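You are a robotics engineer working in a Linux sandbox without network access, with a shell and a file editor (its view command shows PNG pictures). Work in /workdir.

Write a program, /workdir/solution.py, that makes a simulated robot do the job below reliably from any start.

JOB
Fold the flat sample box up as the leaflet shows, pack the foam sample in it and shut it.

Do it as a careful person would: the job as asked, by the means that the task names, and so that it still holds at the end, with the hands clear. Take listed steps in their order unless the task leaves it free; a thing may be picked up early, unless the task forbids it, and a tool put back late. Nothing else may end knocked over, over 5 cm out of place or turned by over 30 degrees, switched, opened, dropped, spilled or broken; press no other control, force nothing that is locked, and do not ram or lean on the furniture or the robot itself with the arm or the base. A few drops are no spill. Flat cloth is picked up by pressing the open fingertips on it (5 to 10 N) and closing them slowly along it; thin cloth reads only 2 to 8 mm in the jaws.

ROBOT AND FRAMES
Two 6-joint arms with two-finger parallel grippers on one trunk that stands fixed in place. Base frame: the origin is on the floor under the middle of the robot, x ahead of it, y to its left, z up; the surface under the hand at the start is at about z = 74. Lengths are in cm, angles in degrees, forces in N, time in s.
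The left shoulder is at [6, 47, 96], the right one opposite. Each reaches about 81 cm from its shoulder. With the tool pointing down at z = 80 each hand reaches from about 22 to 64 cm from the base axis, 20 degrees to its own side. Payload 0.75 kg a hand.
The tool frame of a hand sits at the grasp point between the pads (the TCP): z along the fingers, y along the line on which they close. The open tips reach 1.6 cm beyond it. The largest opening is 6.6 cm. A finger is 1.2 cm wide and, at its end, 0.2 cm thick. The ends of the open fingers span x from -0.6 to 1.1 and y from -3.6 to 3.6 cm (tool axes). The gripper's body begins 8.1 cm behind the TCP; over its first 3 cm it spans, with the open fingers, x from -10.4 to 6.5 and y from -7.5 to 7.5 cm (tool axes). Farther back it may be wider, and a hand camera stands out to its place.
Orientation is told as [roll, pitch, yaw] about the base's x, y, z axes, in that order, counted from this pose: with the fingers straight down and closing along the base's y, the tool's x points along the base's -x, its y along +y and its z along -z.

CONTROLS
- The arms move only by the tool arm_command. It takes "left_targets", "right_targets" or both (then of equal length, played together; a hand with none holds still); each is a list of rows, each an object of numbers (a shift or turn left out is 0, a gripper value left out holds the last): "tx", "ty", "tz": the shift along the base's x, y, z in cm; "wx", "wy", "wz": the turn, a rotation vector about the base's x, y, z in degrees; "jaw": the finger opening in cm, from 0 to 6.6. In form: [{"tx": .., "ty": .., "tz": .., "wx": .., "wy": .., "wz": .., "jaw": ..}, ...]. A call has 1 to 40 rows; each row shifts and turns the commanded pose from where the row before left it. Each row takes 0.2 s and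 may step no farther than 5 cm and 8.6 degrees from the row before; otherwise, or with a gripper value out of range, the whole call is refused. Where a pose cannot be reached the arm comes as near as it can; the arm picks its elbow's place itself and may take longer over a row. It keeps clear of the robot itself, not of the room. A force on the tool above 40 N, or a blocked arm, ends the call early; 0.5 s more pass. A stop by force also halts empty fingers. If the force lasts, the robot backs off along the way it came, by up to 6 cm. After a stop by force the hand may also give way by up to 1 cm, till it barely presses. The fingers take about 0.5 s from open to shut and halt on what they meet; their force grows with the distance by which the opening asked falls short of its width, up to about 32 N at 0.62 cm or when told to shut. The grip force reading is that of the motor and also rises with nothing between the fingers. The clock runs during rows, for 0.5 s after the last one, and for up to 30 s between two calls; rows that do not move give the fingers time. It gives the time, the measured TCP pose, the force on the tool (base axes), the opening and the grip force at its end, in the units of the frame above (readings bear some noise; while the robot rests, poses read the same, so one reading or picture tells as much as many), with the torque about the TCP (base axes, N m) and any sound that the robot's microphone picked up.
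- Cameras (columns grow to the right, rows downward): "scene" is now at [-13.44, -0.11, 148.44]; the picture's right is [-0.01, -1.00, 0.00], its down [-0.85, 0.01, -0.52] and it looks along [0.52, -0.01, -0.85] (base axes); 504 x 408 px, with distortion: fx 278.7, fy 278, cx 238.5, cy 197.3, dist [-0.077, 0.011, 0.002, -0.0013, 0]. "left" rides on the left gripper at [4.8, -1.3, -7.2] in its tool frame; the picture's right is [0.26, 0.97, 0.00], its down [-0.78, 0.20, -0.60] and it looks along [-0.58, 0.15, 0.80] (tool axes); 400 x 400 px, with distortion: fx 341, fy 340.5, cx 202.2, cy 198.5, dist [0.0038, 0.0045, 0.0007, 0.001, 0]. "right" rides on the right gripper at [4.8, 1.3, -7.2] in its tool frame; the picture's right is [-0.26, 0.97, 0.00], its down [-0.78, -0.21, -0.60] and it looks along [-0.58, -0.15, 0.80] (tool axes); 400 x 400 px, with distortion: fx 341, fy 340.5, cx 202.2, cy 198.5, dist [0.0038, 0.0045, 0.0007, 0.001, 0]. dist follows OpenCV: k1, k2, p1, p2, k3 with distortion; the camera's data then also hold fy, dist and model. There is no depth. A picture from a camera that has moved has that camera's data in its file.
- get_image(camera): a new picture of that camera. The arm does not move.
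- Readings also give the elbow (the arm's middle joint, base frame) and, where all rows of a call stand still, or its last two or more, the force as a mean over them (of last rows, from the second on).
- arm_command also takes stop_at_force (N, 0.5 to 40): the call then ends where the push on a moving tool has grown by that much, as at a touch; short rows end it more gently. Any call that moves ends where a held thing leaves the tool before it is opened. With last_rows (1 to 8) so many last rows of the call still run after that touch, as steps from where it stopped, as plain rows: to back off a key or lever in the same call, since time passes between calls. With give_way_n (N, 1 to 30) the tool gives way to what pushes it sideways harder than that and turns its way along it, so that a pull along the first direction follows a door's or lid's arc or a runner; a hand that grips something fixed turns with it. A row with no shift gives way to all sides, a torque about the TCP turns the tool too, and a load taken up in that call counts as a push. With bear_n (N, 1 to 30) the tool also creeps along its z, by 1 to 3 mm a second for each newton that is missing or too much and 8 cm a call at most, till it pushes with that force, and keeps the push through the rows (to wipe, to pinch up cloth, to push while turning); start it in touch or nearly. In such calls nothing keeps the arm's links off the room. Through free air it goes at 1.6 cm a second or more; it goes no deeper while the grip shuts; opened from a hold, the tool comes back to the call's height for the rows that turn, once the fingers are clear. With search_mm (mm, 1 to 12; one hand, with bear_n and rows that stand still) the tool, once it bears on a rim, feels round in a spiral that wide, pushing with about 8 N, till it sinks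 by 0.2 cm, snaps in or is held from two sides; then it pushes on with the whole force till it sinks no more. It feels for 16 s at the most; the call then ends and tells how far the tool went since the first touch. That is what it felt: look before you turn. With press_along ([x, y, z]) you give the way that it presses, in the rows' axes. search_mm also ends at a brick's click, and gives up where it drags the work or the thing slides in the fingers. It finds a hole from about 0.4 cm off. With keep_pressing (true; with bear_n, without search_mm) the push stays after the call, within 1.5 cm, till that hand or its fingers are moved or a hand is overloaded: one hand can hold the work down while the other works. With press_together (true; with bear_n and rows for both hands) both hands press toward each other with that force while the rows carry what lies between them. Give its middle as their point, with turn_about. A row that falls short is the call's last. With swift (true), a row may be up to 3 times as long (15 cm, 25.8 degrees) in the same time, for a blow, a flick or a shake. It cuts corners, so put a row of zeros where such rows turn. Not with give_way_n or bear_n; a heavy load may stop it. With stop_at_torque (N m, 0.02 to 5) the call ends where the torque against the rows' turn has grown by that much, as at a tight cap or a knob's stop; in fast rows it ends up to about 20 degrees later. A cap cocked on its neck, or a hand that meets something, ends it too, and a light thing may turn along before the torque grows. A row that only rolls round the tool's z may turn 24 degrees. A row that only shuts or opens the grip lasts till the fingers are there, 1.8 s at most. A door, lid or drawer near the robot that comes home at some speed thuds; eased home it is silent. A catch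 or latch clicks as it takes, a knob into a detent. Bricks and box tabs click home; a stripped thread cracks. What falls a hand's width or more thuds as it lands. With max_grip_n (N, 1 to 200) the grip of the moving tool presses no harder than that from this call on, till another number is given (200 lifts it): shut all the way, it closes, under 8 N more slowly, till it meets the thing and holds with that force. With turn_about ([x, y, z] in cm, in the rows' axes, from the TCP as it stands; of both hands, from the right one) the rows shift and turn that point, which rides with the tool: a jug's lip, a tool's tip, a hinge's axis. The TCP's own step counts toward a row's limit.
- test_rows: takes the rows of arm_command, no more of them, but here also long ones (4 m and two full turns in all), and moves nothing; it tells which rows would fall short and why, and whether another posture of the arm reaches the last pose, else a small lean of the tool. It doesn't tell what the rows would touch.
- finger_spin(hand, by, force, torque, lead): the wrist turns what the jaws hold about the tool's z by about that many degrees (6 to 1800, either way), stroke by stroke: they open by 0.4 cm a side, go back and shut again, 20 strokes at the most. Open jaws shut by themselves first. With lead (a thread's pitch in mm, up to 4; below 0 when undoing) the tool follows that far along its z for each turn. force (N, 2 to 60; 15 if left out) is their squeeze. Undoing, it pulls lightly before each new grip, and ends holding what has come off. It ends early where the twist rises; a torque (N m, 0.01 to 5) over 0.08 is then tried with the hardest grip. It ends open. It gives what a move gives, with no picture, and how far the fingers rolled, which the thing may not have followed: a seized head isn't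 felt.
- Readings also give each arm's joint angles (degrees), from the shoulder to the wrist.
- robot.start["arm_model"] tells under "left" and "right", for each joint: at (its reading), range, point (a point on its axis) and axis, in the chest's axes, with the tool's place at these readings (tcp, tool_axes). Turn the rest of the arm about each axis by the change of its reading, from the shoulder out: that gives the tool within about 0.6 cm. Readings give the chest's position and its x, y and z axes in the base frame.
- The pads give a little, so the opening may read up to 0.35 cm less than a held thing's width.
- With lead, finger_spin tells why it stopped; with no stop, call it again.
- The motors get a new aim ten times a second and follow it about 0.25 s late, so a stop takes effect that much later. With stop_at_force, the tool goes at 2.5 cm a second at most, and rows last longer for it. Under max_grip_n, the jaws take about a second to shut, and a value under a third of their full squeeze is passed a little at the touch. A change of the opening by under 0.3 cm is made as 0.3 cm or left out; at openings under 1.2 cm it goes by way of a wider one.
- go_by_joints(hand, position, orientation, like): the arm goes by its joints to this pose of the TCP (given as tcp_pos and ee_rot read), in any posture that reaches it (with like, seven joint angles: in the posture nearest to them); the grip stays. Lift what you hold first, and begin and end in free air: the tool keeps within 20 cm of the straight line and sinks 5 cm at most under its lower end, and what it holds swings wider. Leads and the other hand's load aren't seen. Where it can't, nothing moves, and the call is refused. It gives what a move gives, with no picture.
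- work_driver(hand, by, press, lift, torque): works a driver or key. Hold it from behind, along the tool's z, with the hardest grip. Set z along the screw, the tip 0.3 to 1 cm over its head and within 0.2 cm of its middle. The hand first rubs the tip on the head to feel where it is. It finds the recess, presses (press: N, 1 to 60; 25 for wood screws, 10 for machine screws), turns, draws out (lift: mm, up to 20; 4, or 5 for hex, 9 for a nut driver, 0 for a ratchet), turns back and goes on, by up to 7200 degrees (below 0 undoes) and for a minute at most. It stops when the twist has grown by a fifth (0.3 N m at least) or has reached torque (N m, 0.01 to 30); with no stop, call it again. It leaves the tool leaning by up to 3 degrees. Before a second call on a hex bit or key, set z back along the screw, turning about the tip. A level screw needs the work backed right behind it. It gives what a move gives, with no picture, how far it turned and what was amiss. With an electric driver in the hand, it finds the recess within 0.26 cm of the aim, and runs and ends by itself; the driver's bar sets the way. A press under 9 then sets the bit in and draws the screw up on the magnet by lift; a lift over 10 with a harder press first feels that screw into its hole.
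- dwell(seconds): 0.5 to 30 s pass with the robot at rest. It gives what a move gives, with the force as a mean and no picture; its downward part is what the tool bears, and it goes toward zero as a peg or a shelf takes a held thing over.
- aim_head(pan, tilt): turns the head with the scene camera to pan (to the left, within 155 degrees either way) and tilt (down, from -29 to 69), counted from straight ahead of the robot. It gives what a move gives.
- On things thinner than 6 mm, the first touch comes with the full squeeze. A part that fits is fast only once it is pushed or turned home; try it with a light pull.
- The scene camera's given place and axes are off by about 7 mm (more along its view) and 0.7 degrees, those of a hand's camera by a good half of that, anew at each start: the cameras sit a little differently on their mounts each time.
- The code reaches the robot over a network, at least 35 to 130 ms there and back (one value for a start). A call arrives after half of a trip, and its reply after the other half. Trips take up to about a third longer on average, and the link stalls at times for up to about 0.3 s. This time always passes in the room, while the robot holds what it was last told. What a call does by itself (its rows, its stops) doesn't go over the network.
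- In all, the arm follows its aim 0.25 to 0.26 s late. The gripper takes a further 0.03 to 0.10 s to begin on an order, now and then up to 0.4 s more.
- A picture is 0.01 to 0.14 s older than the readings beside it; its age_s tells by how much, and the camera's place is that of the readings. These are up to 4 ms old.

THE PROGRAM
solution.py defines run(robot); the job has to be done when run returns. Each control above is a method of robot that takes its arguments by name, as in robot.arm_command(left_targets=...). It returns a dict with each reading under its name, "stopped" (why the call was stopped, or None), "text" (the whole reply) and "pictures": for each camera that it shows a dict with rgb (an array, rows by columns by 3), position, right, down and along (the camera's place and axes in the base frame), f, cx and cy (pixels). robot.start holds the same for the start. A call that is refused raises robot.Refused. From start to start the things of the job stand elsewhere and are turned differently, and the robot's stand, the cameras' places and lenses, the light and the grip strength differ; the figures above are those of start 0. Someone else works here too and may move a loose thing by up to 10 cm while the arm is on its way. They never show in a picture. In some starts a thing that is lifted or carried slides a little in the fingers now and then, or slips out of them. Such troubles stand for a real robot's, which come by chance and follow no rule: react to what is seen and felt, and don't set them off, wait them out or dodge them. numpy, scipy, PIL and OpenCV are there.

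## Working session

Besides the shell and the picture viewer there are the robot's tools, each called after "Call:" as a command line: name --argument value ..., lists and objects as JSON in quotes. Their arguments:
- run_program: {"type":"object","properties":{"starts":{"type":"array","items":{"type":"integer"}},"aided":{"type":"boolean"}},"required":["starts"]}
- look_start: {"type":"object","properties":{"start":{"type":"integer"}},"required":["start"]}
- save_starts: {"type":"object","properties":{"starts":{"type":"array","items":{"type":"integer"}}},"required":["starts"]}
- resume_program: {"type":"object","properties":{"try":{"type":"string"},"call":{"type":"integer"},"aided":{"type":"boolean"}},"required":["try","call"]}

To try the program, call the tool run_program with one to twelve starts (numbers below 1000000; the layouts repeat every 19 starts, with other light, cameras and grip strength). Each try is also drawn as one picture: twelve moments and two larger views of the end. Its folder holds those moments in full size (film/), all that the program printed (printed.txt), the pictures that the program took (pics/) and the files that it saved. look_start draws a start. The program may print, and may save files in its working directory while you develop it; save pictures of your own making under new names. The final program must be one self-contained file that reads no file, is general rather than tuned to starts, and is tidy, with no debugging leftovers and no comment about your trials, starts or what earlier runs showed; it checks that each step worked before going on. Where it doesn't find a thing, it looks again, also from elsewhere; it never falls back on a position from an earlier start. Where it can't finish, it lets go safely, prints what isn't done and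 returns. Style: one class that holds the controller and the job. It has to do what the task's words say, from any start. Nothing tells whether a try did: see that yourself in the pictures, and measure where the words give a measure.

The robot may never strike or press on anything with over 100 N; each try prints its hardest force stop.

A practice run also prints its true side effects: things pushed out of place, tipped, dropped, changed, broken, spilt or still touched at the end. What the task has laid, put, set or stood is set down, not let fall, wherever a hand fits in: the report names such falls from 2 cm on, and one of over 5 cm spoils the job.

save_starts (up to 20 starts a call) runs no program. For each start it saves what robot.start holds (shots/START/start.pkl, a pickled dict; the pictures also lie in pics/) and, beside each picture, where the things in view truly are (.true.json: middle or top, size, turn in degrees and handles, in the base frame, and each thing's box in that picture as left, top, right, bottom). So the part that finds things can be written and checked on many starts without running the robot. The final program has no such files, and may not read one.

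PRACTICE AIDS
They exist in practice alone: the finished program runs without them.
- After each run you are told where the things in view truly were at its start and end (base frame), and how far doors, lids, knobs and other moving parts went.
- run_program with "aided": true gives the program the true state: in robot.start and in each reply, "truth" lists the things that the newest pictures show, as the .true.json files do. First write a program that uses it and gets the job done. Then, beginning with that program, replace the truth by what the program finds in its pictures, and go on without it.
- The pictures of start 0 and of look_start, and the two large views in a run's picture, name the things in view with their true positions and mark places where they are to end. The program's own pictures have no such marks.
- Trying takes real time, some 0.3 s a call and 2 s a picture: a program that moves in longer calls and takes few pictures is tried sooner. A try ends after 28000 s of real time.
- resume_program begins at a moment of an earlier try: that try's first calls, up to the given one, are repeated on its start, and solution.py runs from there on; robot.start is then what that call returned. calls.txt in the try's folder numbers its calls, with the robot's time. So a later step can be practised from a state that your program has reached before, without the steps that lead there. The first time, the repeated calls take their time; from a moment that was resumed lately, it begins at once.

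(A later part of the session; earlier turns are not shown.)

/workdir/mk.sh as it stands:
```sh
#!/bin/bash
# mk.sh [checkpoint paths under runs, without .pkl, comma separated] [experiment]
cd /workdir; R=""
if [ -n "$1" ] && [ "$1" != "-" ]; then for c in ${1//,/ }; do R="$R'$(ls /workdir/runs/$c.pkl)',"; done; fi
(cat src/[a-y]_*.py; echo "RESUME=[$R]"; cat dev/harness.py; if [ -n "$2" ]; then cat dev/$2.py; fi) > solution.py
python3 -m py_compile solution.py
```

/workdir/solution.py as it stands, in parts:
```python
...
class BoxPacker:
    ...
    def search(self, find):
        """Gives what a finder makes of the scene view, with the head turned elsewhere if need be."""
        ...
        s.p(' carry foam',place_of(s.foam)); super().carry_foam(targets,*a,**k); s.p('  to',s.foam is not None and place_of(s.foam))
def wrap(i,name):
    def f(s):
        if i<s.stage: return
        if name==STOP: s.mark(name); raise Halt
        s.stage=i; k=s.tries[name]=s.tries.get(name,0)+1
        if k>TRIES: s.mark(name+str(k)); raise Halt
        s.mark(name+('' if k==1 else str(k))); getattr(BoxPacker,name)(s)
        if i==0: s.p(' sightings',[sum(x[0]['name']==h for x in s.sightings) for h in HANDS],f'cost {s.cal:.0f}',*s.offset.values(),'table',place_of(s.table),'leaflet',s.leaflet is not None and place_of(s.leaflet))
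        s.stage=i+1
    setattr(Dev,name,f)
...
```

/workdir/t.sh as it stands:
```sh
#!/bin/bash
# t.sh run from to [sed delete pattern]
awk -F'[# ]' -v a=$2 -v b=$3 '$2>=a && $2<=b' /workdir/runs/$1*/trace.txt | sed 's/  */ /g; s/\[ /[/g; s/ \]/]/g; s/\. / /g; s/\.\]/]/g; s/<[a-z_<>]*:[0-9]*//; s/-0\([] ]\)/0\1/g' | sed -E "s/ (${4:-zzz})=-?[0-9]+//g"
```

```bash
cd /workdir && for r in 211 249; do sed -n '/== fold_front/,/== prepare_lid/p' runs/090_start$r/out.txt | cut -c1-130 | grep -v ' look '; grep -B1 -A1 'short by' runs/090_start$r/texts.txt | cut -c1-420; done; ./t.sh 090_start211 280 305 'fs|ns|fbe|nbe|fw|nw|ffe|nfe' | cut -c1-130
```

```text
== fold_front call 277 t=634 cpu=62
 drag to [37.5 -5.  14. ]
 arranged front 9s
 #328 heard click, click
  LET GO <run_path>.Stuck: a move ended early: out of reach
== fold_front2 call 333 t=743 cpu=74
== prepare_lid call 337 t=752 cpu=76
left_elbow: [16.4, 19.49, 104.51]
left hand out of reach, approached as far as the arm can: row 3 (row 3: the arm would meet the other arm; short by 1.3 cm and 1.0 degrees)
right_tcp_pos: [44.22, -12.1, 76.13]
--
left_elbow: [16.4, 19.49, 104.51]
left hand out of reach, approached as far as the arm can: row 2 (row 2: the arm would meet the other arm; short by 2.5 cm and 1.0 degrees)
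right_tcp_pos: [44.2, -12.12, 76.09]
--
left_elbow: [16.38, 19.48, 104.59]
left hand out of reach, approached as far as the arm can: row 2 (row 2: the arm would meet the other arm; short by 2.5 cm and 1.0 degrees)
right_tcp_pos: [44.19, -12.12, 76.08]
== fold_front call 305 t=675 cpu=65
  foam [ 59.  -31.9 179.6] true [ 60.1 -31.7   0. ]
 drag to [37.5 -5.  14. ]
  foam [ 59.  -31.9 179.6] true [ 60.1 -31.7   0. ]
 arranged front 5s
 #349 heard click, click
  LET GO <run_path>.Stuck: a move ended early: out of reach
== fold_front2 call 355 t=774 cpu=73
  foam [ 59.  -31.9 179.6] true [ 60.1 -31.7   0. ]
== prepare_lid call 359 t=783 cpu=75
left_elbow: [16.18, 19.69, 105.19]
left hand out of reach, approached as far as the arm can: row 3 (row 3: the arm would meet the other arm; short by 0.6 cm and 0.0 degrees)
right_tcp_pos: [44.03, -11.67, 76.37]
--
left_elbow: [16.11, 19.7, 105.3]
left hand out of reach, approached as far as the arm can: row 2 (row 2: the arm would meet the other arm; short by 2.4 cm and 1.0 degrees)
right_tcp_pos: [44.04, -11.66, 76.37]
--
left_elbow: [16.11, 19.7, 105.3]
left hand out of reach, approached as far as the arm can: row 2 (row 2: the arm would meet the other arm; short by 2.5 cm and 1.0 degrees)
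right_tcp_pos: [44.08, -11.67, 76.35]
--
right_elbow: [24.8, -29.3, 112.28]
right hand out of reach, approached as far as the arm can: row 1 (row 1: the arm would meet the other arm; short by 0.5 cm and 1.0 degrees)
right joints allow a turn about the tool's z of: [140.0, 0.0]
#281 pinch:1195 l:[9.8 4.1 2.3] miss[0.1 0 0] j4.0 [40.7 -0.6 20.3]
#282 settle:374 l:[10 4.1 2.1] miss[0 0 0.2] j4.0 [40.7 -0.6 20.3]
#283 settle:374 l:[10 4 2.4] miss[-0.1 0 -0.1] j4.0 [40.7 -0.6 20.3]
#284 pinch:1197 l:[9.9 4.1 2.4] miss[0 0 -0.1] j0.1 [40.9 -0.6 20.3]
#285 drag:1386 l:[6.8 0.1 2.4] miss[-0.2 -0.2 -0.1] j0.1 [38.5 -4.5 14]
#286 drag:1387 l:[6.4 -0.1 2.4] miss[-0.1 0 -0.1] j0.1 [38.2 -4.8 13.7]
#287 lift_off:1203 l:[9.6 4 9.1] miss[0.1 0 0.2] j2.99 [38.2 -4.9 13.7]
#288 travel:461 l:[4.4 45.4 28.7] miss[-0.1 -0.1 -0.3] j2.99 [38.3 -4.9 13.4]
#290 travel:461 l:[-10 2.2 7.6] miss[0.3 -0.1 0.4] j3.98 [38.2 -4.9 13.7]
#292 pinch:1195 l:[-9.6 1.8 2.5] miss[-0.1 0.1 -0.2] j3.98 [38.2 -4.9 13.7]
#293 settle:374 l:[-9.7 2 2.1] miss[0 0 0.2] j3.98 [38.2 -4.9 13.7]
#294 settle:374 l:[-9.9 2 2.1] miss[0.1 0 0.2] j3.98 [38.2 -4.9 13.7]
#295 settle:374 l:[-9.8 2.1 2.1] miss[0.1 -0.1 0.2] j3.98 [38.2 -4.9 13.7]
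#296 pinch:1197 l:[-9.6 1.8 2.4] miss[-0.1 0.2 -0.1] j0.1 [38.1 -5.2 13.8] tilt 1
#298 travel:461 r:[-3.2 -19 7] miss[0.2 0.1 0.6] j6.59 [38.2 -5.3 13.9] tilt 1
#299 raise_front:1706 r:[-2.9 -18.6 3.3] miss[-0.1 -0.2 0] j6.59 [38.2 -5.3 13.9] tilt 1
#300 settle:374 r:[-3.3 -18.6 3] miss[0.3 0 0.2] j6.59 [38.3 -5.3 13.9] tilt 1
#301 settle:374 r:[-3.1 -18.8 3.4] miss[0.1 0.1 -0.2] j6.59 [38.3 -5.3 13.9] tilt 1
#302 settle:374 r:[-3 -18.7 3.3] miss[0 0 -0.1] j6.59 [38.3 -5.3 14] tilt 2
#303 raise_front:1708 l:[-8.8 1.9 6] miss[-0.1 0.1 0.2] j0.1 [38.4 -5.4 13.8] tilt 10
#304 raise_front:1709 r:[-2.8 -16.6 3.4] miss[-0.2 0 -0.2] j6.59 [38.4 -5.4 13.7] tilt 10 back=1
#305 raise_front:1710 l:[-9.6 2.1 2.4] miss[-0.1 -0.1 -0.1] j0.1 [38.1 -5.3 13.5] front=6 top=3 inner=2
```

```bash
cd /workdir && python3 - <<'E'
import cv2,glob,re,numpy as np
ims=[]
for r in ('250','249','253'):
    f=sorted(glob.glob(f'runs/090_start{r}/pics/*_scene.png'),key=lambda f:int(re.search(r'/(\d+)_s',f)[1]))[-1]
    ims.append(cv2.resize(cv2.imread(f)[150:250,190:290],None,fx=4,fy=4,interpolation=cv2.INTER_CUBIC))
cv2.imwrite('/tmp/a.png',np.hstack(ims))
E
./mk.sh -; python3 - <<'E'
import re
s=open('/workdir/solution.py').read(); print(s[s.index('def wrap'):][:330])
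E
```

```text
def wrap(i,name):
    def f(s,*a):
        if sys._getframe(1).f_code.co_name!='run': return getattr(BoxPacker,name)(s,*a)
        if i<s.stage: return
        if name==STOP: s.mark(name); raise Halt
        s.stage=i; k=s.tries[name]=s.tries.get(name,0)+1
        if k>TRIES: s.mark(name+str(k)); raise Halt
        s.mark(name+(
```

View /tmp/a.png

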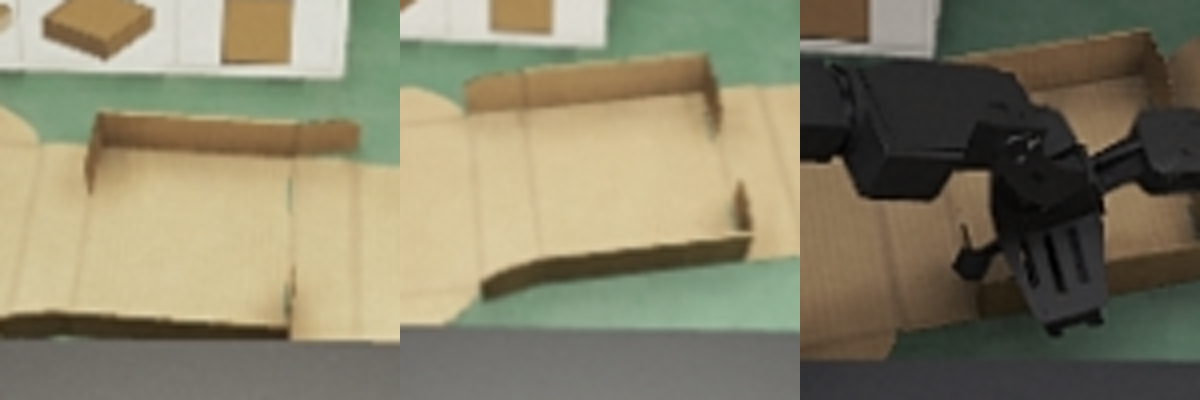

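```bash
cd /workdir && python3 - <<'E'
import cv2,pickle,numpy as np
ims=[]
for r in ('250','249','253'):
    v=pickle.load(open(f'runs/090_start{r}/log.pkl','rb'))[-1]['view']
    p=np.array([36,3,76.])-v['position']; z=p@v['along']; u=int(v['cx']+v['f']*(p@v['right'])/z); w=int(v['cy']+v['f']*(p@v['down'])/z)
    ims.append(cv2.resize(v['rgb'][w-40:w+40,u-50:u+45,::-1],None,fx=4,fy=4,interpolation=cv2.INTER_CUBIC))
cv2.imwrite('/tmp/a.png',np.hstack(ims))
E
```

```text
(no output)
```

View /tmp/a.png

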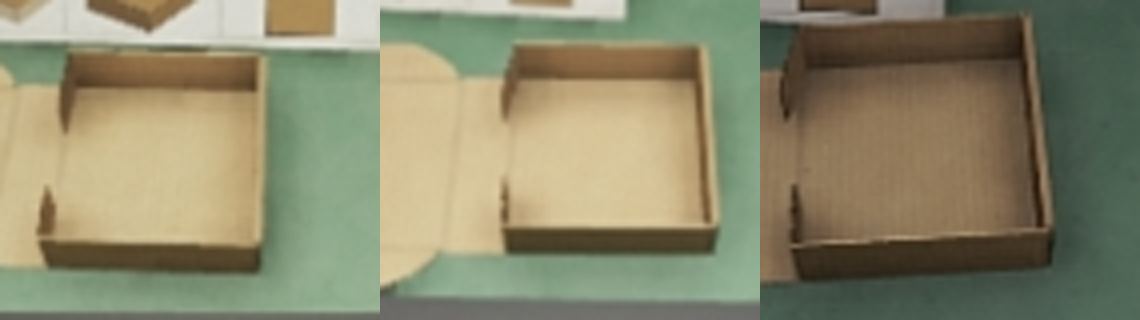

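```bash
cd /workdir && for r in 253 249; do echo $r; ./t.sh 090_start$r 200 420 'fs|ns|nbe|fw|nw|ffe|nfe|top|inner|front|lid|back' | awk '{f=""; if (match($0,/fbe=[0-9]+/)) f=substr($0,RSTART+4,RLENGTH-4)+0; if (f!="" && p>83 && p<95 && f<83) {print a; print b; print} if (f!="") p=f; a=b; b=$0}' | cut -c1-130; done
```

```text
253
#270 drag:1386 l:[12.2 1.5 2.4] miss[0 0 -0.1] j0.06 [37.9 -2.1 22.6] fbe=85
#271 drag:1387 l:[12.3 1.5 2.4] miss[-0.1 0.2 -0.1] j0.06 [38.1 -2.2 23.3] fbe=85
#272 lift_off:1203 l:[10.2 3.6 9.2] miss[-0.1 -0.2 0.1] j2.98 [38.2 -2.2 23.2] fbe=76
249
```

```bash
cd /workdir && ./t.sh 090_start253 262 274 'fs|ns|nbe|fw|nw|ffe|nfe|top|inner|front|lid|back' | cut -c1-120; ./t.sh 090_start249 230 373 'fs|ns|nbe|fw|nw|ffe|nfe|top|inner|front|lid|back' | awk '{f=""; if (match($0,/fbe=[0-9]+/)) f=substr($0,RSTART+4,RLENGTH-4)+0; if (f!="" && f!=p) print; if (f!="") p=f}' | cut -c1-120 | tail -8; grep -E 'fbe=' runs/090_start253/out.txt | tail -5 | cut -c1-150;  grep -E 'fbe=' runs/090_start249/out.txt | tail -4 | cut -c1-150
```

```text
#262 lift_off:1203 r:[-0.1 -2.2 7.3] miss[0 0.1 0.1] j0.58 [33.5 2.1 5.1] fbe=88
#263 travel:461 r:[-5.8 -41.2 28.8] miss[0 -0.1 -0.4] j0.58 [33.5 2.1 5.1] fbe=88
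#265 travel:461 l:[9.9 3.4 7.8] miss[-0.1 0 0.2] j3.97 [33.5 2.1 5.1] fbe=88
#267 pinch:1195 l:[9.9 3.3 2.2] miss[0 0.1 0.1] j3.97 [33.5 2.1 5.1] fbe=86
#268 settle:374 l:[9.8 3.4 2.3] miss[0.1 0.1 0] j3.97 [33.5 2.1 5.1] fbe=85
#269 pinch:1197 l:[9.9 3.4 2.4] miss[0 0 -0.1] j0.06 [33.7 2.2 4.8] fbe=85
#270 drag:1386 l:[12.2 1.5 2.4] miss[0 0 -0.1] j0.06 [37.9 -2.1 22.6] fbe=85
#271 drag:1387 l:[12.3 1.5 2.4] miss[-0.1 0.2 -0.1] j0.06 [38.1 -2.2 23.3] fbe=85
#272 lift_off:1203 l:[10.2 3.6 9.2] miss[-0.1 -0.2 0.1] j2.98 [38.2 -2.2 23.2] fbe=76
#273 travel:461 l:[10.3 42.2 28.8] miss[0 -0.2 -0.4] j2.98 [38.2 -2.3 23] fbe=76
#254 roll:1248 l:[9.5 12.2 3.2] miss[0 -0.1 0.2] j0.08 [37.1 -3.2 8.4] fbe=4
#255 roll:1255 l:[8.2 5.3 3.3] miss[0.2 0.1 0.2] j0.09 [37 -3.1 8.7] fbe=155
#257 roll:1258 l:[6.3 8.6 8.1] miss[0.1 0 -0.1] j2.68 [37 -3.1 8.8] fbe=88
 #264 look 403/1 [33.5  1.8  4.3] err[-0.  -0.3 -0.8] ffe=88 fbe=87(88) nfe=90(88) nbe=-10(-11)
 #274 look 384/1 [38.  -2.6 22.5] err[-0.1 -0.4 -0.5] ffe=87 fbe=74 nfe=89(88) nbe=-11
 #283 look 391/3 [40.7 -5.9 22.5] err[-0.1 -0.4 -0.8] ffe=88(88) fbe=82 nfe=89(88) nbe=-11
 #303 look 412/2 [40.7 -5.7 22.6] err[-0.1 -0.4 -0.6] ffe=88(88) fbe=82 nfe=89(88) nbe=89
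#365 final [36.3  5.6  3.9] top=90 fbe=76 fw=1 ns=90 nbe=90 nw=1
 #272 look 406/3 [40.4 -7.4 18.6] err[-0.6 -0.2 -0.9] ffe=89(88) fbe=87 nfe=88(87) nbe=-12
 #288 look 407/3 [40.4 -7.4 18.6] err[-0.6 -0.2 -0.9] ffe=89(88) fbe=87 nfe=88(87) nbe=-12
 #305 look 428/1 [40.2 -7.3 17.7] err[-0.7 -0.2 -0.4] ffe=89(88) fbe=87 nfe=89(87) nbe=88
#373 final [36.   0.5  0.3] front=90 top=93 inner=87 ffe=90 fbe=80 nw=12
```

Call:
run_program --starts '[79,65,211,253,250,255,249,264]' --aided true

```text
start 79: the program ran to its end; ended at 1255 s after 543 calls; force stops 0; side effects: none; picture: runs/091_start79/film.png
truly, at the start (base frame, cm): flat sample box middle [32.1, 6.4, 74.1], turned 14.0 degrees; foam sample middle [33.4, -19.2, 75.7], turned -160.0 degrees; flat sample box inside top [32.1, 6.5, 74.2], turned 14.0 degrees; flat sample box right back ear middle [41.2, 20.4, 74.1], turned to 0.0 degrees (shut 90.0, open 0.0); flat sample box right side middle [44.0, 9.2, 74.1], turned to 0.0 degrees (shut 90.0, open 0.0); flat sample box back wall middle [29.4, 17.6, 74.1], turned to -0.0 degrees (shut 90.0, open 0.0); leaflet for the sample box middle [59.8, 8.3, 87.3], turned -92.0 degrees; flat sample box right lid wing middle [37.6, 31.5, 74.1], turned to 0.0 degrees (shut 90.0, open 0.0); flat sample box lid middle [26.7, 28.5, 74.1], turned to 0.0 degrees (shut 90.0, open 0.0); flat sample box right front ear middle [46.7, -2.1, 74.1], turned to -0.0 degrees (shut 90.0, open 0.0); flat sample box front wall middle [34.8, -4.9, 74.1], turned to -0.0 degrees (shut 90.0, open 0.0); flat sample box left side middle [20.2, 3.5, 74.1], turned to 0.0 degrees (shut 90.0, open 0.0); flat sample box wall top middle [35.5, -7.6, 74.1], turned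 to -0.0 degrees (shut 90.0, open 0.0); flat sample box left front ear middle [23.0, -7.8, 74.1], turned to -0.0 degrees (shut 90.0, open 0.0); flat sample box inner wall middle [36.1, -10.3, 74.1], turned to -0.0 degrees (shut 90.0, open 0.0); flat sample box lid flap middle [24.2, 39.0, 74.1], turned to 0.0 degrees (shut 90.0, open 0.0)
truly, at the end (base frame, cm): flat sample box middle [36.8, 1.0, 74.1], turned 5.0 degrees; flat sample box back wall middle [36.0, 10.1, 76.7], turned to 87.8 degrees (shut 90.0, open 0.0); flat sample box wall top middle [37.6, -7.7, 79.3], turned to 94.7 degrees (shut 90.0, open 0.0); flat sample box right back ear middle [42.9, 10.3, 76.7], turned to 89.5 degrees (shut 90.0, open 0.0); flat sample box inner wall middle [37.6, -7.4, 76.7], turned to 84.5 degrees (shut 90.0, open 0.0); flat sample box lid flap middle [37.5, -7.1, 76.5], turned to 85.7 degrees (shut 90.0, open 0.0)
truly, parts that move: flat sample box right back ear turns from 90 (shut) to 0 (open) degrees: 0 at the start, -8.3 to 155.5 on the way, 89.5 at the end; flat sample box right side turns from 90 (shut) to 0 (open) degrees: 0 at the start, 0 to 141.8 on the way, 89.7 at the end; flat sample box back wall turns from 90 (shut) to 0 (open) degrees: -0 at the start, -7.4 to 90.5 on the way, 87.8 at the end; flat sample box right lid wing turns from 90 (shut) to 0 (open) degrees: 0 at the start, -0.2 to 154.3 on the way, 90.3 at the end; flat sample box lid turns from 90 (shut) to 0 (open) degrees: 0 at the start, -5.3 to 94.2 on the way, 94.2 at the end; flat sample box right front ear turns from 90 (shut) to 0 (open) degrees: -0 at the start, -8.4 to 155.7 on the way, 88 at the end; flat sample box front wall turns from 90 (shut) to 0 (open) degrees: -0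 at the start, -0 to 90.5 on the way, 89.8 at the end; flat sample box left side turns from 90 (shut) to 0 (open) degrees: 0 at the start, 0 to 149.4 on the way, 89.7 at the end
While raising the sides: the jaws missed the foam.
The box is folded, packed and shut.

start 65: the program ran to its end; ended at 1156 s after 519 calls; force stops 0; side effects: none; picture: runs/091_start65/film.png
truly, at the start (base frame, cm): flat sample box middle [35.4, 11.3, 74.1], turned 61.0 degrees; foam sample middle [56.3, -8.9, 75.7], turned 170.0 degrees; flat sample box inside top [35.3, 11.3, 74.2], turned 61.0 degrees; flat sample box left front ear middle [39.6, -5.0, 74.1], turned to -0.0 degrees (shut 90.0, open 0.0); flat sample box left side middle [29.4, 0.6, 74.1], turned to 0.0 degrees (shut 90.0, open 0.0); flat sample box front wall middle [45.5, 5.6, 74.1], turned to -0.0 degrees (shut 90.0, open 0.0); flat sample box wall top middle [48.0, 4.3, 74.1], turned to -0.0 degrees (shut 90.0, open 0.0); flat sample box inner wall middle [50.4, 2.9, 74.1], turned to -0.0 degrees (shut 90.0, open 0.0); leaflet for the sample box middle [61.0, 33.6, 87.3], turned -44.0 degrees; flat sample box right side middle [41.3, 21.9, 74.1], turned to 0.0 degrees (shut 90.0, open 0.0); flat sample box right back ear middle [31.3, 27.5, 74.1], turned to 0.0 degrees (shut 90.0, open 0.0); flat sample box back wall middle [25.3, 16.9, 74.1], turned to -0.0 degrees (shut 90.0, open 0.0); flat sample box right front ear middle [51.5, 16.2, 74.1], turned to -0.0 degrees (shut 90.0, open 0.0); flat sample box right lid wing middle [20.7, 32.4, 74.1], turned to 0.0 degrees (shut 90.0, open 0.0); flat sample box lid middle [15.5, 22.3, 74.1], turned to 0.0 degrees (shut 90.0, open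 0.0)
truly, at the end (base frame, cm): flat sample box middle [36.6, 4.3, 74.1], turned 10.0 degrees; leaflet for the sample box middle [61.0, 33.6, 87.3], turned -44.0 degrees; flat sample box right back ear middle [41.9, 14.1, 76.7], turned to 89.5 degrees (shut 90.0, open 0.0); flat sample box lid middle [36.5, 4.9, 79.0], turned to 94.1 degrees (shut 90.0, open 0.0); flat sample box wall top middle [38.1, -4.3, 79.3], turned to 94.3 degrees (shut 90.0, open 0.0)
truly, parts that move: flat sample box left front ear turns from 90 (shut) to 0 (open) degrees: -0 at the start, -25.6 to 154.1 on the way, 89.6 at the end; flat sample box left side turns from 90 (shut) to 0 (open) degrees: 0 at the start, 0 to 148.3 on the way, 89.6 at the end; flat sample box front wall turns from 90 (shut) to 0 (open) degrees: -0 at the start, -0 to 90.6 on the way, 89.5 at the end; flat sample box wall top turns from 90 (shut) to 0 (open) degrees: -0 at the start, -0 to 102.2 on the way, 94.3 at the end; flat sample box inner wall turns from 90 (shut) to 0 (open) degrees: -0 at the start, -0 to 107.5 on the way, 84.9 at the end; flat sample box right side turns from 90 (shut) to 0 (open) degrees: 0 at the start, 0 to 143.2 on the way, 89.6 at the end; flat sample box right back ear turns from 90 (shut) to 0 (open) degrees: 0 at the start, -11.3 to 156.6 on the way, 89.5 at the end; flat sample box back wall turns from 90 (shut) to 0 (open) degrees: -0 at the start, -7.8 to 90.3 on the way, 90.3 at the end
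The box is folded, packed and shut.

start 211: the program ran to its end; ended at 1197 s after 524 calls; force stops 0; side effects: none; picture: runs/091_start211/film.png
truly, at the start (base frame, cm): flat sample box middle [30.5, 9.8, 74.1], turned 8.0 degrees; foam sample middle [43.5, -16.6, 75.7], turned -27.0 degrees; flat sample box inside top [30.5, 9.9, 74.2], turned 8.0 degrees; flat sample box inner wall middle [32.8, -7.2, 74.1], turned to -0.0 degrees (shut 90.0, open 0.0); flat sample box wall top middle [32.5, -4.4, 74.1], turned to -0.0 degrees (shut 90.0, open 0.0); flat sample box front wall middle [32.1, -1.6, 74.1], turned to -0.0 degrees (shut 90.0, open 0.0); flat sample box right back ear middle [41.0, 22.9, 74.1], turned to 0.0 degrees (shut 90.0, open 0.0); flat sample box back wall middle [28.9, 21.3, 74.1], turned to -0.0 degrees (shut 90.0, open 0.0); flat sample box right side middle [42.6, 11.5, 74.1], turned to 0.0 degrees (shut 90.0, open 0.0); flat sample box right front ear middle [44.1, -0.1, 74.1], turned to -0.0 degrees (shut 90.0, open 0.0); flat sample box right lid wing middle [38.6, 34.3, 74.1], turned to 0.0 degrees (shut 90.0, open 0.0); flat sample box lid middle [27.4, 32.4, 74.1], turned to 0.0 degrees (shut 90.0, open 0.0); leaflet for the sample box middle [63.7, 19.7, 87.3], turned -93.0 degrees; flat sample box lid flap middle [25.9, 43.1, 74.1], turned to 0.0 degrees (shut 90.0, open 0.0)
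truly, at the end (base frame, cm): flat sample box middle [34.0, 6.7, 74.1], turned 8.0 degrees; flat sample box lid middle [33.9, 7.2, 79.0], turned to 94.2 degrees (shut 90.0, open 0.0); leaflet for the sample box middle [63.7, 19.7, 87.3], turned -93.0 degrees; flat sample box right side middle [43.5, 8.0, 76.7], turned to 89.7 degrees (shut 90.0, open 0.0)
truly, parts that move: flat sample box inner wall turns from 90 (shut) to 0 (open) degrees: -0 at the start, -0 to 107.3 on the way, 84 at the end; flat sample box wall top turns from 90 (shut) to 0 (open) degrees: -0 at the start, -0 to 102.1 on the way, 95.2 at the end; flat sample box front wall turns from 90 (shut) to 0 (open) degrees: -0 at the start, -0 to 90.5 on the way, 89.5 at the end; flat sample box right back ear turns from 90 (shut) to 0 (open) degrees: 0 at the start, -13.2 to 158.2 on the way, 93 at the end; flat sample box back wall turns from 90 (shut) to 0 (open) degrees: -0 at the start, -7.2 to 79.8 on the way, 79.8 at the end; flat sample box right side turns from 90 (shut) to 0 (open) degrees: 0 at the start, 0 to 144.2 on the way, 89.7 at the end; flat sample box right front ear turns from 90 (shut) to 0 (open) degrees: -0 at the start, -13.3 to 154.6 on the way, 89.6 at the end; flat sample box right lid wing turns from 90 (shut) to 0 (open) degrees: 0 at the start, -0.2 to 153 on the way, 89.2 at the end
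While folding the front wall: the left hand finds no free way.
The box is folded, packed and shut.

start 253: the program ran to its end; ended at 1244 s after 523 calls; force stops 0; side effects: none; picture: runs/091_start253/film.png
truly, at the start (base frame, cm): flat sample box middle [27.3, 14.5, 74.1], turned 10.0 degrees; foam sample middle [35.4, -12.2, 75.7], turned -176.0 degrees; flat sample box inside top [27.3, 14.7, 74.2], turned 10.0 degrees; leaflet for the sample box middle [60.1, 24.4, 87.3], turned -94.0 degrees; flat sample box right back ear middle [37.3, 27.9, 74.1], turned to 0.0 degrees (shut 90.0, open 0.0); flat sample box right lid wing middle [34.5, 39.3, 74.1], turned to 0.0 degrees (shut 90.0, open 0.0); flat sample box right side middle [39.3, 16.6, 74.1], turned to 0.0 degrees (shut 90.0, open 0.0); flat sample box back wall middle [25.3, 25.9, 74.1], turned to -0.0 degrees (shut 90.0, open 0.0); flat sample box inner wall middle [30.2, -2.4, 74.1], turned to -0.0 degrees (shut 90.0, open 0.0); flat sample box wall top middle [29.8, 0.3, 74.1], turned to -0.0 degrees (shut 90.0, open 0.0); flat sample box lid middle [23.4, 37.0, 74.1], turned to 0.0 degrees (shut 90.0, open 0.0); flat sample box front wall middle [29.3, 3.1, 74.1], turned to -0.0 degrees (shut 90.0, open 0.0); flat sample box right front ear middle [41.3, 5.1, 74.1], turned to -0.0 degrees (shut 90.0, open 0.0); flat sample box lid flap middle [21.6, 47.6, 74.1], turned to 0.0 degrees (shut 90.0, open 0.0)
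truly, at the end (base frame, cm): flat sample box middle [36.0, 0.4, 74.1], turned 5.0 degrees; flat sample box inside top [36.0, 0.5, 74.2], turned 5.0 degrees; leaflet for the sample box middle [60.1, 24.4, 87.3], turned -94.0 degrees; flat sample box wall top middle [36.7, -8.4, 79.3], turned to 93.9 degrees (shut 90.0, open 0.0); flat sample box front wall middle [36.7, -8.6, 76.7], turned to 89.5 degrees (shut 90.0, open 0.0); flat sample box back wall middle [35.3, 9.4, 76.7], turned to 87.8 degrees (shut 90.0, open 0.0); flat sample box inner wall middle [36.7, -8.1, 76.7], turned to 85.3 degrees (shut 90.0, open 0.0); flat sample box right front ear middle [43.4, -7.8, 76.7], turned to 89.6 degrees (shut 90.0, open 0.0); yellow t-shirt middle [25.9, -73.9, 77.5], its own corners (two of the hem, then the upper outer ends) [[17.9, -73.4, 74.2], [25.6, -71.5, 74.1], [27.7, -83.9, 74.1], [19.9, -66.7, 74.3]], the middle of its top edge [35.2, -79.1, 74.2], 18% lying open
truly, parts that move: flat sample box right back ear turns from 90 (shut) to 0 (open) degrees: 0 at the start, -17.6 to 154 on the way, 89.1 at the end; flat sample box right lid wing turns from 90 (shut) to 0 (open) degrees: 0 at the start, -1 to 155.5 on the way, 90.9 at the end; flat sample box right side turns from 90 (shut) to 0 (open) degrees: 0 at the start, 0 to 148.4 on the way, 89.5 at the end; flat sample box back wall turns from 90 (shut) to 0 (open) degrees: -0 at the start, -7.9 to 90.4 on the way, 87.8 at the end; flat sample box inner wall turns from 90 (shut) to 0 (open) degrees: -0 at the start, -0 to 104.1 on the way, 85.3 at the end; flat sample box wall top turns from 90 (shut) to 0 (open) degrees: -0 at the start, -0 to 99.5 on the way, 93.9 at the end; flat sample box lid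 turns from 90 (shut) to 0 (open) degrees: 0 at the start, -5.6 to 94.2 on the way, 94 at the end; flat sample box front wall turns from 90 (shut) to 0 (open) degrees: -0 at the start, -0.1 to 90.5 on the way, 89.5 at the end
While folding the front wall: the inner wall did not go down.
The box is folded, packed and shut.

start 250: the program ran to its end; ended at 1282 s after 561 calls; force stops 0; side effects: none; picture: runs/091_start250/film.png
truly, at the start (base frame, cm): flat sample box middle [32.1, 6.4, 74.1], turned 14.0 degrees; foam sample middle [33.4, -19.2, 75.7], turned -160.0 degrees; flat sample box inside top [32.1, 6.5, 74.2], turned 14.0 degrees; flat sample box right back ear middle [41.2, 20.4, 74.1], turned to 0.0 degrees (shut 90.0, open 0.0); flat sample box back wall middle [29.4, 17.6, 74.1], turned to -0.0 degrees (shut 90.0, open 0.0); flat sample box right side middle [44.0, 9.2, 74.1], turned to 0.0 degrees (shut 90.0, open 0.0); flat sample box right lid wing middle [37.6, 31.5, 74.1], turned to 0.0 degrees (shut 90.0, open 0.0); flat sample box lid middle [26.7, 28.5, 74.1], turned to 0.0 degrees (shut 90.0, open 0.0); leaflet for the sample box middle [59.8, 8.3, 87.3], turned -92.0 degrees; flat sample box inner wall middle [36.1, -10.3, 74.1], turned to -0.0 degrees (shut 90.0, open 0.0); flat sample box wall top middle [35.5, -7.6, 74.1], turned to -0.0 degrees (shut 90.0, open 0.0); flat sample box front wall middle [34.8, -4.9, 74.1], turned to -0.0 degrees (shut 90.0, open 0.0); flat sample box left front ear middle [23.0, -7.8, 74.1], turned to -0.0 degrees (shut 90.0, open 0.0); flat sample box right front ear middle [46.7, -2.1, 74.1], turned to -0.0 degrees (shut 90.0, open 0.0); flat sample box left side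 middle [20.2, 3.5, 74.1], turned to 0.0 degrees (shut 90.0, open 0.0); flat sample box lid flap middle [24.2, 39.0, 74.1], turned to 0.0 degrees (shut 90.0, open 0.0)
truly, at the end (base frame, cm): flat sample box middle [36.9, -0.1, 74.1], turned 4.0 degrees; flat sample box wall top middle [37.6, -8.9, 79.3], turned to 94.0 degrees (shut 90.0, open 0.0); flat sample box back wall middle [36.2, 8.9, 76.7], turned to 87.8 degrees (shut 90.0, open 0.0); flat sample box inner wall middle [37.6, -8.6, 76.7], turned to 85.2 degrees (shut 90.0, open 0.0); flat sample box lid flap middle [37.5, -8.2, 76.6], turned to 86.0 degrees (shut 90.0, open 0.0); flat sample box right back ear middle [43.1, 9.1, 76.7], turned to 89.5 degrees (shut 90.0, open 0.0)
truly, parts that move: flat sample box right back ear turns from 90 (shut) to 0 (open) degrees: 0 at the start, -31.3 to 154.7 on the way, 89.5 at the end; flat sample box back wall turns from 90 (shut) to 0 (open) degrees: -0 at the start, -6.4 to 90.5 on the way, 87.8 at the end; flat sample box right side turns from 90 (shut) to 0 (open) degrees: 0 at the start, 0 to 151 on the way, 89.6 at the end; flat sample box right lid wing turns from 90 (shut) to 0 (open) degrees: 0 at the start, 0 to 154.2 on the way, 90.1 at the end; flat sample box lid turns from 90 (shut) to 0 (open) degrees: 0 at the start, -4.5 to 93.8 on the way, 93.8 at the end; flat sample box inner wall turns from 90 (shut) to 0 (open) degrees: -0 at the start, -0 to 104.8 on the way, 85.2 at the end; flat sample box wall top turns from 90 (shut) to 0 (open) degrees: -0 at the start, -0 to 102.5 on the way, 94 at the end; flat sample box front wall turns from 90 (shut) to 0 (open) degrees: -0 at the start, -0 to 90.5 on the way, 89.9 at the end
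The box is folded, packed and shut.

start 255: the program ran to its end; ended at 1216 s after 522 calls; force stops 0; side effects: none; picture: runs/091_start255/film.png
truly, at the start (base frame, cm): flat sample box middle [35.4, 11.3, 74.1], turned 61.0 degrees; foam sample middle [56.3, -8.9, 75.7], turned 170.0 degrees; flat sample box inside top [35.3, 11.3, 74.2], turned 61.0 degrees; leaflet for the sample box middle [61.0, 33.6, 87.3], turned -44.0 degrees; flat sample box right side middle [41.3, 21.9, 74.1], turned to 0.0 degrees (shut 90.0, open 0.0); flat sample box right back ear middle [31.3, 27.5, 74.1], turned to 0.0 degrees (shut 90.0, open 0.0); flat sample box right front ear middle [51.5, 16.2, 74.1], turned to -0.0 degrees (shut 90.0, open 0.0); flat sample box back wall middle [25.3, 16.9, 74.1], turned to -0.0 degrees (shut 90.0, open 0.0); flat sample box front wall middle [45.5, 5.6, 74.1], turned to -0.0 degrees (shut 90.0, open 0.0); flat sample box right lid wing middle [20.7, 32.4, 74.1], turned to 0.0 degrees (shut 90.0, open 0.0); flat sample box wall top middle [48.0, 4.3, 74.1], turned to -0.0 degrees (shut 90.0, open 0.0); flat sample box inner wall middle [50.4, 2.9, 74.1], turned to -0.0 degrees (shut 90.0, open 0.0); flat sample box lid middle [15.5, 22.3, 74.1], turned to 0.0 degrees (shut 90.0, open 0.0); flat sample box left side middle [29.4, 0.6, 74.1], turned to 0.0 degrees (shut 90.0, open 0.0); flat sample box left front ear middle [39.6, -5.0, 74.1], turned to -0.0 degrees (shut 90.0, open 0.0)
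truly, at the end (base frame, cm): flat sample box middle [38.0, 5.1, 74.1], turned 11.0 degrees; flat sample box inside top [38.0, 5.3, 74.2], turned 11.0 degrees; leaflet for the sample box middle [61.0, 33.6, 87.3], turned -44.0 degrees; flat sample box back wall middle [36.3, 14.0, 76.7], turned to 87.8 degrees (shut 90.0, open 0.0); flat sample box right back ear middle [43.1, 15.0, 76.7], turned to 89.5 degrees (shut 90.0, open 0.0); flat sample box lid middle [37.9, 5.7, 79.0], turned to 94.2 degrees (shut 90.0, open 0.0)
truly, parts that move: flat sample box right side turns from 90 (shut) to 0 (open) degrees: 0 at the start, 0 to 138 on the way, 89.6 at the end; flat sample box right back ear turns from 90 (shut) to 0 (open) degrees: 0 at the start, -5.2 to 156.5 on the way, 89.5 at the end; flat sample box right front ear turns from 90 (shut) to 0 (open) degrees: -0 at the start, -10.6 to 154.5 on the way, 89.6 at the end; flat sample box back wall turns from 90 (shut) to 0 (open) degrees: -0 at the start, -7.5 to 90.4 on the way, 87.8 at the end; flat sample box front wall turns from 90 (shut) to 0 (open) degrees: -0 at the start, -0 to 90.6 on the way, 89.5 at the end; flat sample box right lid wing turns from 90 (shut) to 0 (open) degrees: 0 at the start, 0 to 152.1 on the way, 89.1 at the end; flat sample box wall top turns from 90 (shut) to 0 (open) degrees: -0 at the start, -0 to 102.5 on the way, 94 at the end; flat sample box inner wall turns from 90 (shut) to 0 (open) degrees: -0 at the start, -0 to 107.3 on the way, 85.2 at the end
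The box is folded, packed and shut.

start 249: the program ran to its end; ended at 1229 s after 559 calls; force stops 0; side effects: none; picture: runs/091_start249/film.png
truly, at the start (base frame, cm): flat sample box middle [30.5, 9.8, 74.1], turned 8.0 degrees; foam sample middle [43.5, -16.6, 75.7], turned -27.0 degrees; flat sample box inside top [30.5, 9.9, 74.2], turned 8.0 degrees; flat sample box right back ear middle [41.0, 22.9, 74.1], turned to 0.0 degrees (shut 90.0, open 0.0); flat sample box inner wall middle [32.8, -7.2, 74.1], turned to -0.0 degrees (shut 90.0, open 0.0); flat sample box back wall middle [28.9, 21.3, 74.1], turned to -0.0 degrees (shut 90.0, open 0.0); flat sample box wall top middle [32.5, -4.4, 74.1], turned to -0.0 degrees (shut 90.0, open 0.0); flat sample box front wall middle [32.1, -1.6, 74.1], turned to -0.0 degrees (shut 90.0, open 0.0); flat sample box right side middle [42.6, 11.5, 74.1], turned to 0.0 degrees (shut 90.0, open 0.0); flat sample box right lid wing middle [38.6, 34.3, 74.1], turned to 0.0 degrees (shut 90.0, open 0.0); flat sample box lid middle [27.4, 32.4, 74.1], turned to 0.0 degrees (shut 90.0, open 0.0); flat sample box right front ear middle [44.1, -0.1, 74.1], turned to -0.0 degrees (shut 90.0, open 0.0); leaflet for the sample box middle [63.7, 19.7, 87.3], turned -93.0 degrees; flat sample box lid flap middle [25.9, 43.1, 74.1], turned to 0.0 degrees (shut 90.0, open 0.0)
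truly, at the end (base frame, cm): flat sample box middle [36.7, 0.2, 74.1], turned 5.0 degrees; flat sample box inside top [36.7, 0.3, 74.2], turned 5.0 degrees; flat sample box wall top middle [37.5, -8.5, 79.3], turned to 95.7 degrees (shut 90.0, open 0.0); flat sample box front wall middle [37.5, -8.7, 76.7], turned to 89.5 degrees (shut 90.0, open 0.0); flat sample box inner wall middle [37.4, -8.2, 76.7], turned to 83.5 degrees (shut 90.0, open 0.0); flat sample box back wall middle [35.9, 9.2, 76.7], turned to 87.8 degrees (shut 90.0, open 0.0); flat sample box right back ear middle [42.7, 9.5, 76.7], turned to 89.5 degrees (shut 90.0, open 0.0); flat sample box right front ear middle [44.1, -7.9, 76.7], turned to 89.6 degrees (shut 90.0, open 0.0); leaflet for the sample box middle [63.7, 19.7, 87.3], turned -93.0 degrees
truly, parts that move: flat sample box right back ear turns from 90 (shut) to 0 (open) degrees: 0 at the start, -10.1 to 156.8 on the way, 89.5 at the end; flat sample box inner wall turns from 90 (shut) to 0 (open) degrees: -0 at the start, -0 to 99.4 on the way, 83.5 at the end; flat sample box back wall turns from 90 (shut) to 0 (open) degrees: -0 at the start, -6.8 to 90.5 on the way, 87.8 at the end; flat sample box wall top turns from 90 (shut) to 0 (open) degrees: -0 at the start, -0 to 102.5 on the way, 95.7 at the end; flat sample box front wall turns from 90 (shut) to 0 (open) degrees: -0 at the start, -0 to 90.5 on the way, 89.5 at the end; flat sample box right side turns from 90 (shut) to 0 (open) degrees: 0 at the start, 0 to 142.7 on the way, 89.7 at the end; flat sample box right lid wing turns from 90 (shut) to 0 (open) degrees: 0 at the start, -2.4 to 155.4 on the way, 90.9 at the end; flat sample box lid turns from 90 (shut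) to 0 (open) degrees: 0 at the start, -4.9 to 94.2 on the way, 94.2 at the end
While folding the front wall: a move ended early: out of reach.
The box is folded, packed and shut.

start 264: the program ran to its end; ended at 939 s after 398 calls; force stops 0; side effects: none; picture: runs/091_start264/film.png
truly, at the start (base frame, cm): flat sample box middle [35.8, 1.5, 74.1], turned 15.0 degrees; foam sample middle [33.1, -18.4, 75.9], turned -139.0 degrees; flat sample box inside top [35.8, 1.7, 74.2], turned 15.0 degrees; flat sample box inner wall middle [40.4, -15.0, 74.1], turned to -0.0 degrees (shut 90.0, open 0.0); flat sample box wall top middle [39.6, -12.4, 74.1], turned to -0.0 degrees (shut 90.0, open 0.0); flat sample box left front ear middle [27.2, -12.9, 74.1], turned to 0.0 degrees (shut 90.0, open 0.0); flat sample box back wall middle [32.8, 12.7, 74.1], turned to 0.0 degrees (shut 90.0, open 0.0); flat sample box front wall middle [38.9, -9.6, 74.1], turned to 0.0 degrees (shut 90.0, open 0.0); flat sample box right side middle [47.6, 4.8, 74.1], turned to -0.0 degrees (shut 90.0, open 0.0); flat sample box right back ear middle [44.5, 15.8, 74.1], turned to -0.0 degrees (shut 90.0, open 0.0); flat sample box left side middle [24.0, -1.7, 74.1], turned to 0.0 degrees (shut 90.0, open 0.0); flat sample box left back ear middle [21.0, 9.4, 74.1], turned to 0.0 degrees (shut 90.0, open 0.0); flat sample box lid middle [29.8, 23.5, 74.1], turned to -0.0 degrees (shut 90.0, open 0.0); flat sample box right front ear middle [50.6, -6.5, 74.1], turned to 0.0 degrees (shut 90.0, open 0.0); flat sample box right lid wing middle [40.6, 26.9, 74.1], turned to 0.0 degrees (shut 90.0, open 0.0); leaflet for the sample box middle [65.4, 16.6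, 87.3], turned -85.0 degrees
truly, at the end (base frame, cm): flat sample box middle [33.4, -6.0, 74.1], turned 3.0 degrees; flat sample box wall top middle [33.9, -14.7, 79.3], turned to 93.9 degrees (shut 90.0, open 0.0); flat sample box inner wall middle [33.9, -14.5, 76.7], turned to 85.3 degrees (shut 90.0, open 0.0); flat sample box lid flap middle [33.9, -14.1, 76.5], turned to 85.6 degrees (shut 90.0, open 0.0); flat sample box lid middle [33.3, -5.4, 79.0], turned to 94.2 degrees (shut 90.0, open 0.0); flat sample box left side middle [23.8, -6.6, 76.7], turned to 89.6 degrees (shut 90.0, open 0.0)
truly, parts that move: flat sample box inner wall turns from 90 (shut) to 0 (open) degrees: -0 at the start, -0 to 106.3 on the way, 85.3 at the end; flat sample box wall top turns from 90 (shut) to 0 (open) degrees: -0 at the start, -0 to 98.9 on the way, 93.9 at the end; flat sample box left front ear turns from 90 (shut) to 0 (open) degrees: 0 at the start, -10.4 to 157.4 on the way, 89.6 at the end; flat sample box back wall turns from 90 (shut) to 0 (open) degrees: 0 at the start, -6.9 to 90.5 on the way, 87.8 at the end; flat sample box front wall turns from 90 (shut) to 0 (open) degrees: 0 at the start, 0 to 90.5 on the way, 89.5 at the end; flat sample box right side turns from 90 (shut) to 0 (open) degrees: -0 at the start, -0 to 144.7 on the way, 89.5 at the end; flat sample box right back ear turns from 90 (shut) to 0 (open) degrees: -0 at the start, -14.1 to 155.3 on the way, 89.5 at the end; flat sample box left side turns from 90 (shut) to 0 (open) degrees: 0 at the start, 0 to 142.8 on the way, 89.6 at the end
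The box is folded, packed and shut.
```

```bash
cd /workdir; grep -B7 -A5 'LET GO' runs/091_start79/out.txt | cut -c1-130; n=$(grep -m1 '== raise_sides2' runs/091_start79/out.txt | awk '{print $4}'); ./t.sh 091_start79 $((n-12)) $n 'fs|ns|fbe|nbe|fw|nw|ffe|nfe' | cut -c1-110; echo; n=$(grep -m1 '== fold_front2' runs/091_start253/out.txt | awk '{print $4}'); ./t.sh 091_start253 $((n-26)) $n 'fs|ns|fbe|nbe|fw|nw' | cut -c1-130;  python3 dev/ends.py '091_*'
```

```text
 #24 look 163/1 [32.1  6.8 13.7] err[0.1 0.3 0.5]
 #25 look 163/1 [32.1  6.8 13.8] err[0.1 0.3 0.5]
 #41 look 163/1 [31.9  6.6 13.5] err[-0.1  0.1  0.2]
 sightings [7, 7] cost 20 [ 1.3  0.2 -0.2 -3.1  0.5 -1. ] [ 0.5  0.4 -0.4 -1.9  1.6 -0.9] table [43. 12. -1.] leaflet [50.  9. -3.
== raise_sides call 41 t=101 cpu=14
 #42 look 163/1 [31.9  6.6 13.5] err[-0.1  0.1  0.3]
 carry foam [ 33.  -19.   19.9]
  LET GO <run_path>.Stuck: the jaws missed the foam
== raise_sides2 call 51 t=127 cpu=16
 #52 look 163/1 [31.9  6.6 13.5] err[-0.1  0.1  0.2]
 carry foam [ 26.3 -22.3  21.8]
 #68 look 163/1 [31.9  6.6 13.5] err[-0.1  0.1  0.2]
  to [ 52.9 -26.1 -89.3]
#40 travel:461 r:[-12 -45 28.3] miss[0.2 0 0.1] j6.61 [32 6.5 13.3] 
#43 travel:461 r:[-4.8 -25.4 7.7] miss[-0.3 0.2 0.3] j6.61 [32.1 6.5 13.6] 
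#46 reach:1475 r:[-4.7 -25.4 4.3] miss[0 0 -0.1] j6.61 [32.1 6.5 13.6] 
#47 reach:1475 r:[-4.7 -25.4 0.5] miss[0 0.1 0.1] j6.61 [32.1 6.5 13.6] 
#48 reach:1475 r:[-4.6 -25.3 0.6] miss[0 -0.1 0] j5.39 [32.1 6.5 13.6] 
#50 let_go:1958 r:[-4.5 -25.3 8.3] miss[-0.1 0 -0.1] j6.58 [32.1 6.5 13.6] 
#51 travel:461 r:[-12.1 -45.1 28.6] miss[0 0 -0.2] j6.58 [32 6.5 13.3] 

#298 travel:461 l:[-9.6 2.1 7.7] miss[-0.1 -0.2 0.3] j3.97 [36.6 -5.9 12.3] ffe=89 nfe=88
#300 pinch:1195 l:[-9.7 1.9 2.3] miss[0 0.1 0] j3.97 [36.6 -5.9 12.3] ffe=89 nfe=88
#301 pinch:1197 l:[-9.8 2 2.3] miss[0 0 0] j0.06 [36.3 -6 12] ffe=89 nfe=88
#303 travel:461 r:[-3.1 -19 7.2] miss[0 0.1 0.4] j6.59 [36.3 -6 12] ffe=89 nfe=88
#304 raise_front:1706 r:[-3 -18.7 3.3] miss[0.1 -0.1 0] j6.59 [36.3 -6 12] ffe=89 nfe=88
#305 raise_front:1708 l:[-9.1 2 6] miss[0.2 0 0.3] j0.1 [36.3 -6.1 11.2] tilt 8 back=-2 ffe=89 nfe=88
#306 raise_front:1709 r:[-2.8 -16.7 3.4] miss[-0.2 0.1 -0.2] j6.59 [36.4 -6 11.3] tilt 8 back=-2 ffe=89 nfe=88
#307 raise_front:1710 l:[-9.5 1.9 2.5] miss[-0.2 0 -0.2] j0.06 [36.3 -6.1 12] front=6 top=3 inner=2 ffe=89 nfe=88
#308 raise_front:1712 l:[-9.6 2 2.3] miss[-0.2 0 0] j0.06 [36.3 -6 11.8] front=6 top=3 inner=3 ffe=89 nfe=88
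#309 raise_front:1714 r:[-3.1 -6.8 11.8] miss[0.1 0 0.1] j6.59 [36.3 -6 11.8] front=87 top=7 inner=6 ffe=89 nfe=90
#311 raise_front:1716 r:[-3.1 -23.9 6.5] miss[0.1 0 0.1] j6.59 [36.3 -6 11.8] front=44 top=1 inner=1 ffe=89 nfe=88
#313 tuck_inner_wall:1724 r:[4.5 -23.1 2.9] miss[0 0 -0.2] j3.97 [36.3 -6.1 11.8] front=44 top=1 inner=1 ffe=89 nfe=88
#314 tuck_inner_wall:1725 r:[4.7 -7.3 5.6] miss[-0.2 -0.1 -0.4] j5.73 [36.3 -6.1 11.9] front=90 top=49 inner=14 ffe=92 nfe=90
#315 tuck_inner_wall:1725 r:[4.6 -7.4 4.9] miss[-0.1 -0.1 -0.2] j5.44 [36.3 -6.1 11.9] front=90 top=66 inner=12 ffe=92 nfe=90
#316 tuck_inner_wall:1729 r:[4.5 -7.6 4.1] miss[0 0.2 0] j5.18 [36.3 -6.1 11.9] front=88 top=87 inner=12 ffe=91 nfe=90
#317 tuck_inner_wall:1729 r:[4.5 -7.6 3.6] miss[0 0.1 0] j4.48 [36.3 -6.1 11.8] front=89 top=99 inner=17 ffe=90 nfe=90
#318 tuck_inner_wall:1729 r:[4.4 -7.6 2.6] miss[0.1 0 0] j3.87 [36.3 -6.1 11.8] front=89 top=99 inner=32 ffe=90 nfe=90
#319 tuck_inner_wall:1729 r:[4.5 -8 1.8] miss[0 0 0] j3.07 [36.3 -6.1 11.7] front=89 top=100 inner=46 ffe=90 nfe=90
#320 tuck_inner_wall:1730 r:[4.6 -8.7 1.6] miss[-0.1 -0.1 -0.5] j0.8 [36.2 -6 12.3] front=90 top=72 inner=104 ffe=90 nfe=90
#321 let_go:1958 l:[-9.7 3.4 9.5] miss[0.1 0.1 0.1] j6.59 [36.2 -6 12.5] front=90 top=78 inner=102 ffe=90 nfe=90
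#322 travel:461 l:[3.3 46.6 28.6] miss[0.3 0.1 -0.2] j6.59 [36.3 -6 12.3] front=90 top=79 inner=102 ffe=90 nfe=90
#323 let_go:1958 r:[4.5 -9.2 8.7] miss[0 0.4 0.4] j6.56 [36.3 -6 12.3] front=90 top=80 inner=100 ffe=90 nfe=90
#324 travel:461 r:[-11.7 -31.9 28.8] miss[-0.2 -0.1 -0.4] j6.56 [36.3 -6.1 12.2] front=90 top=80 inner=100 ffe=90 nfe=90
```

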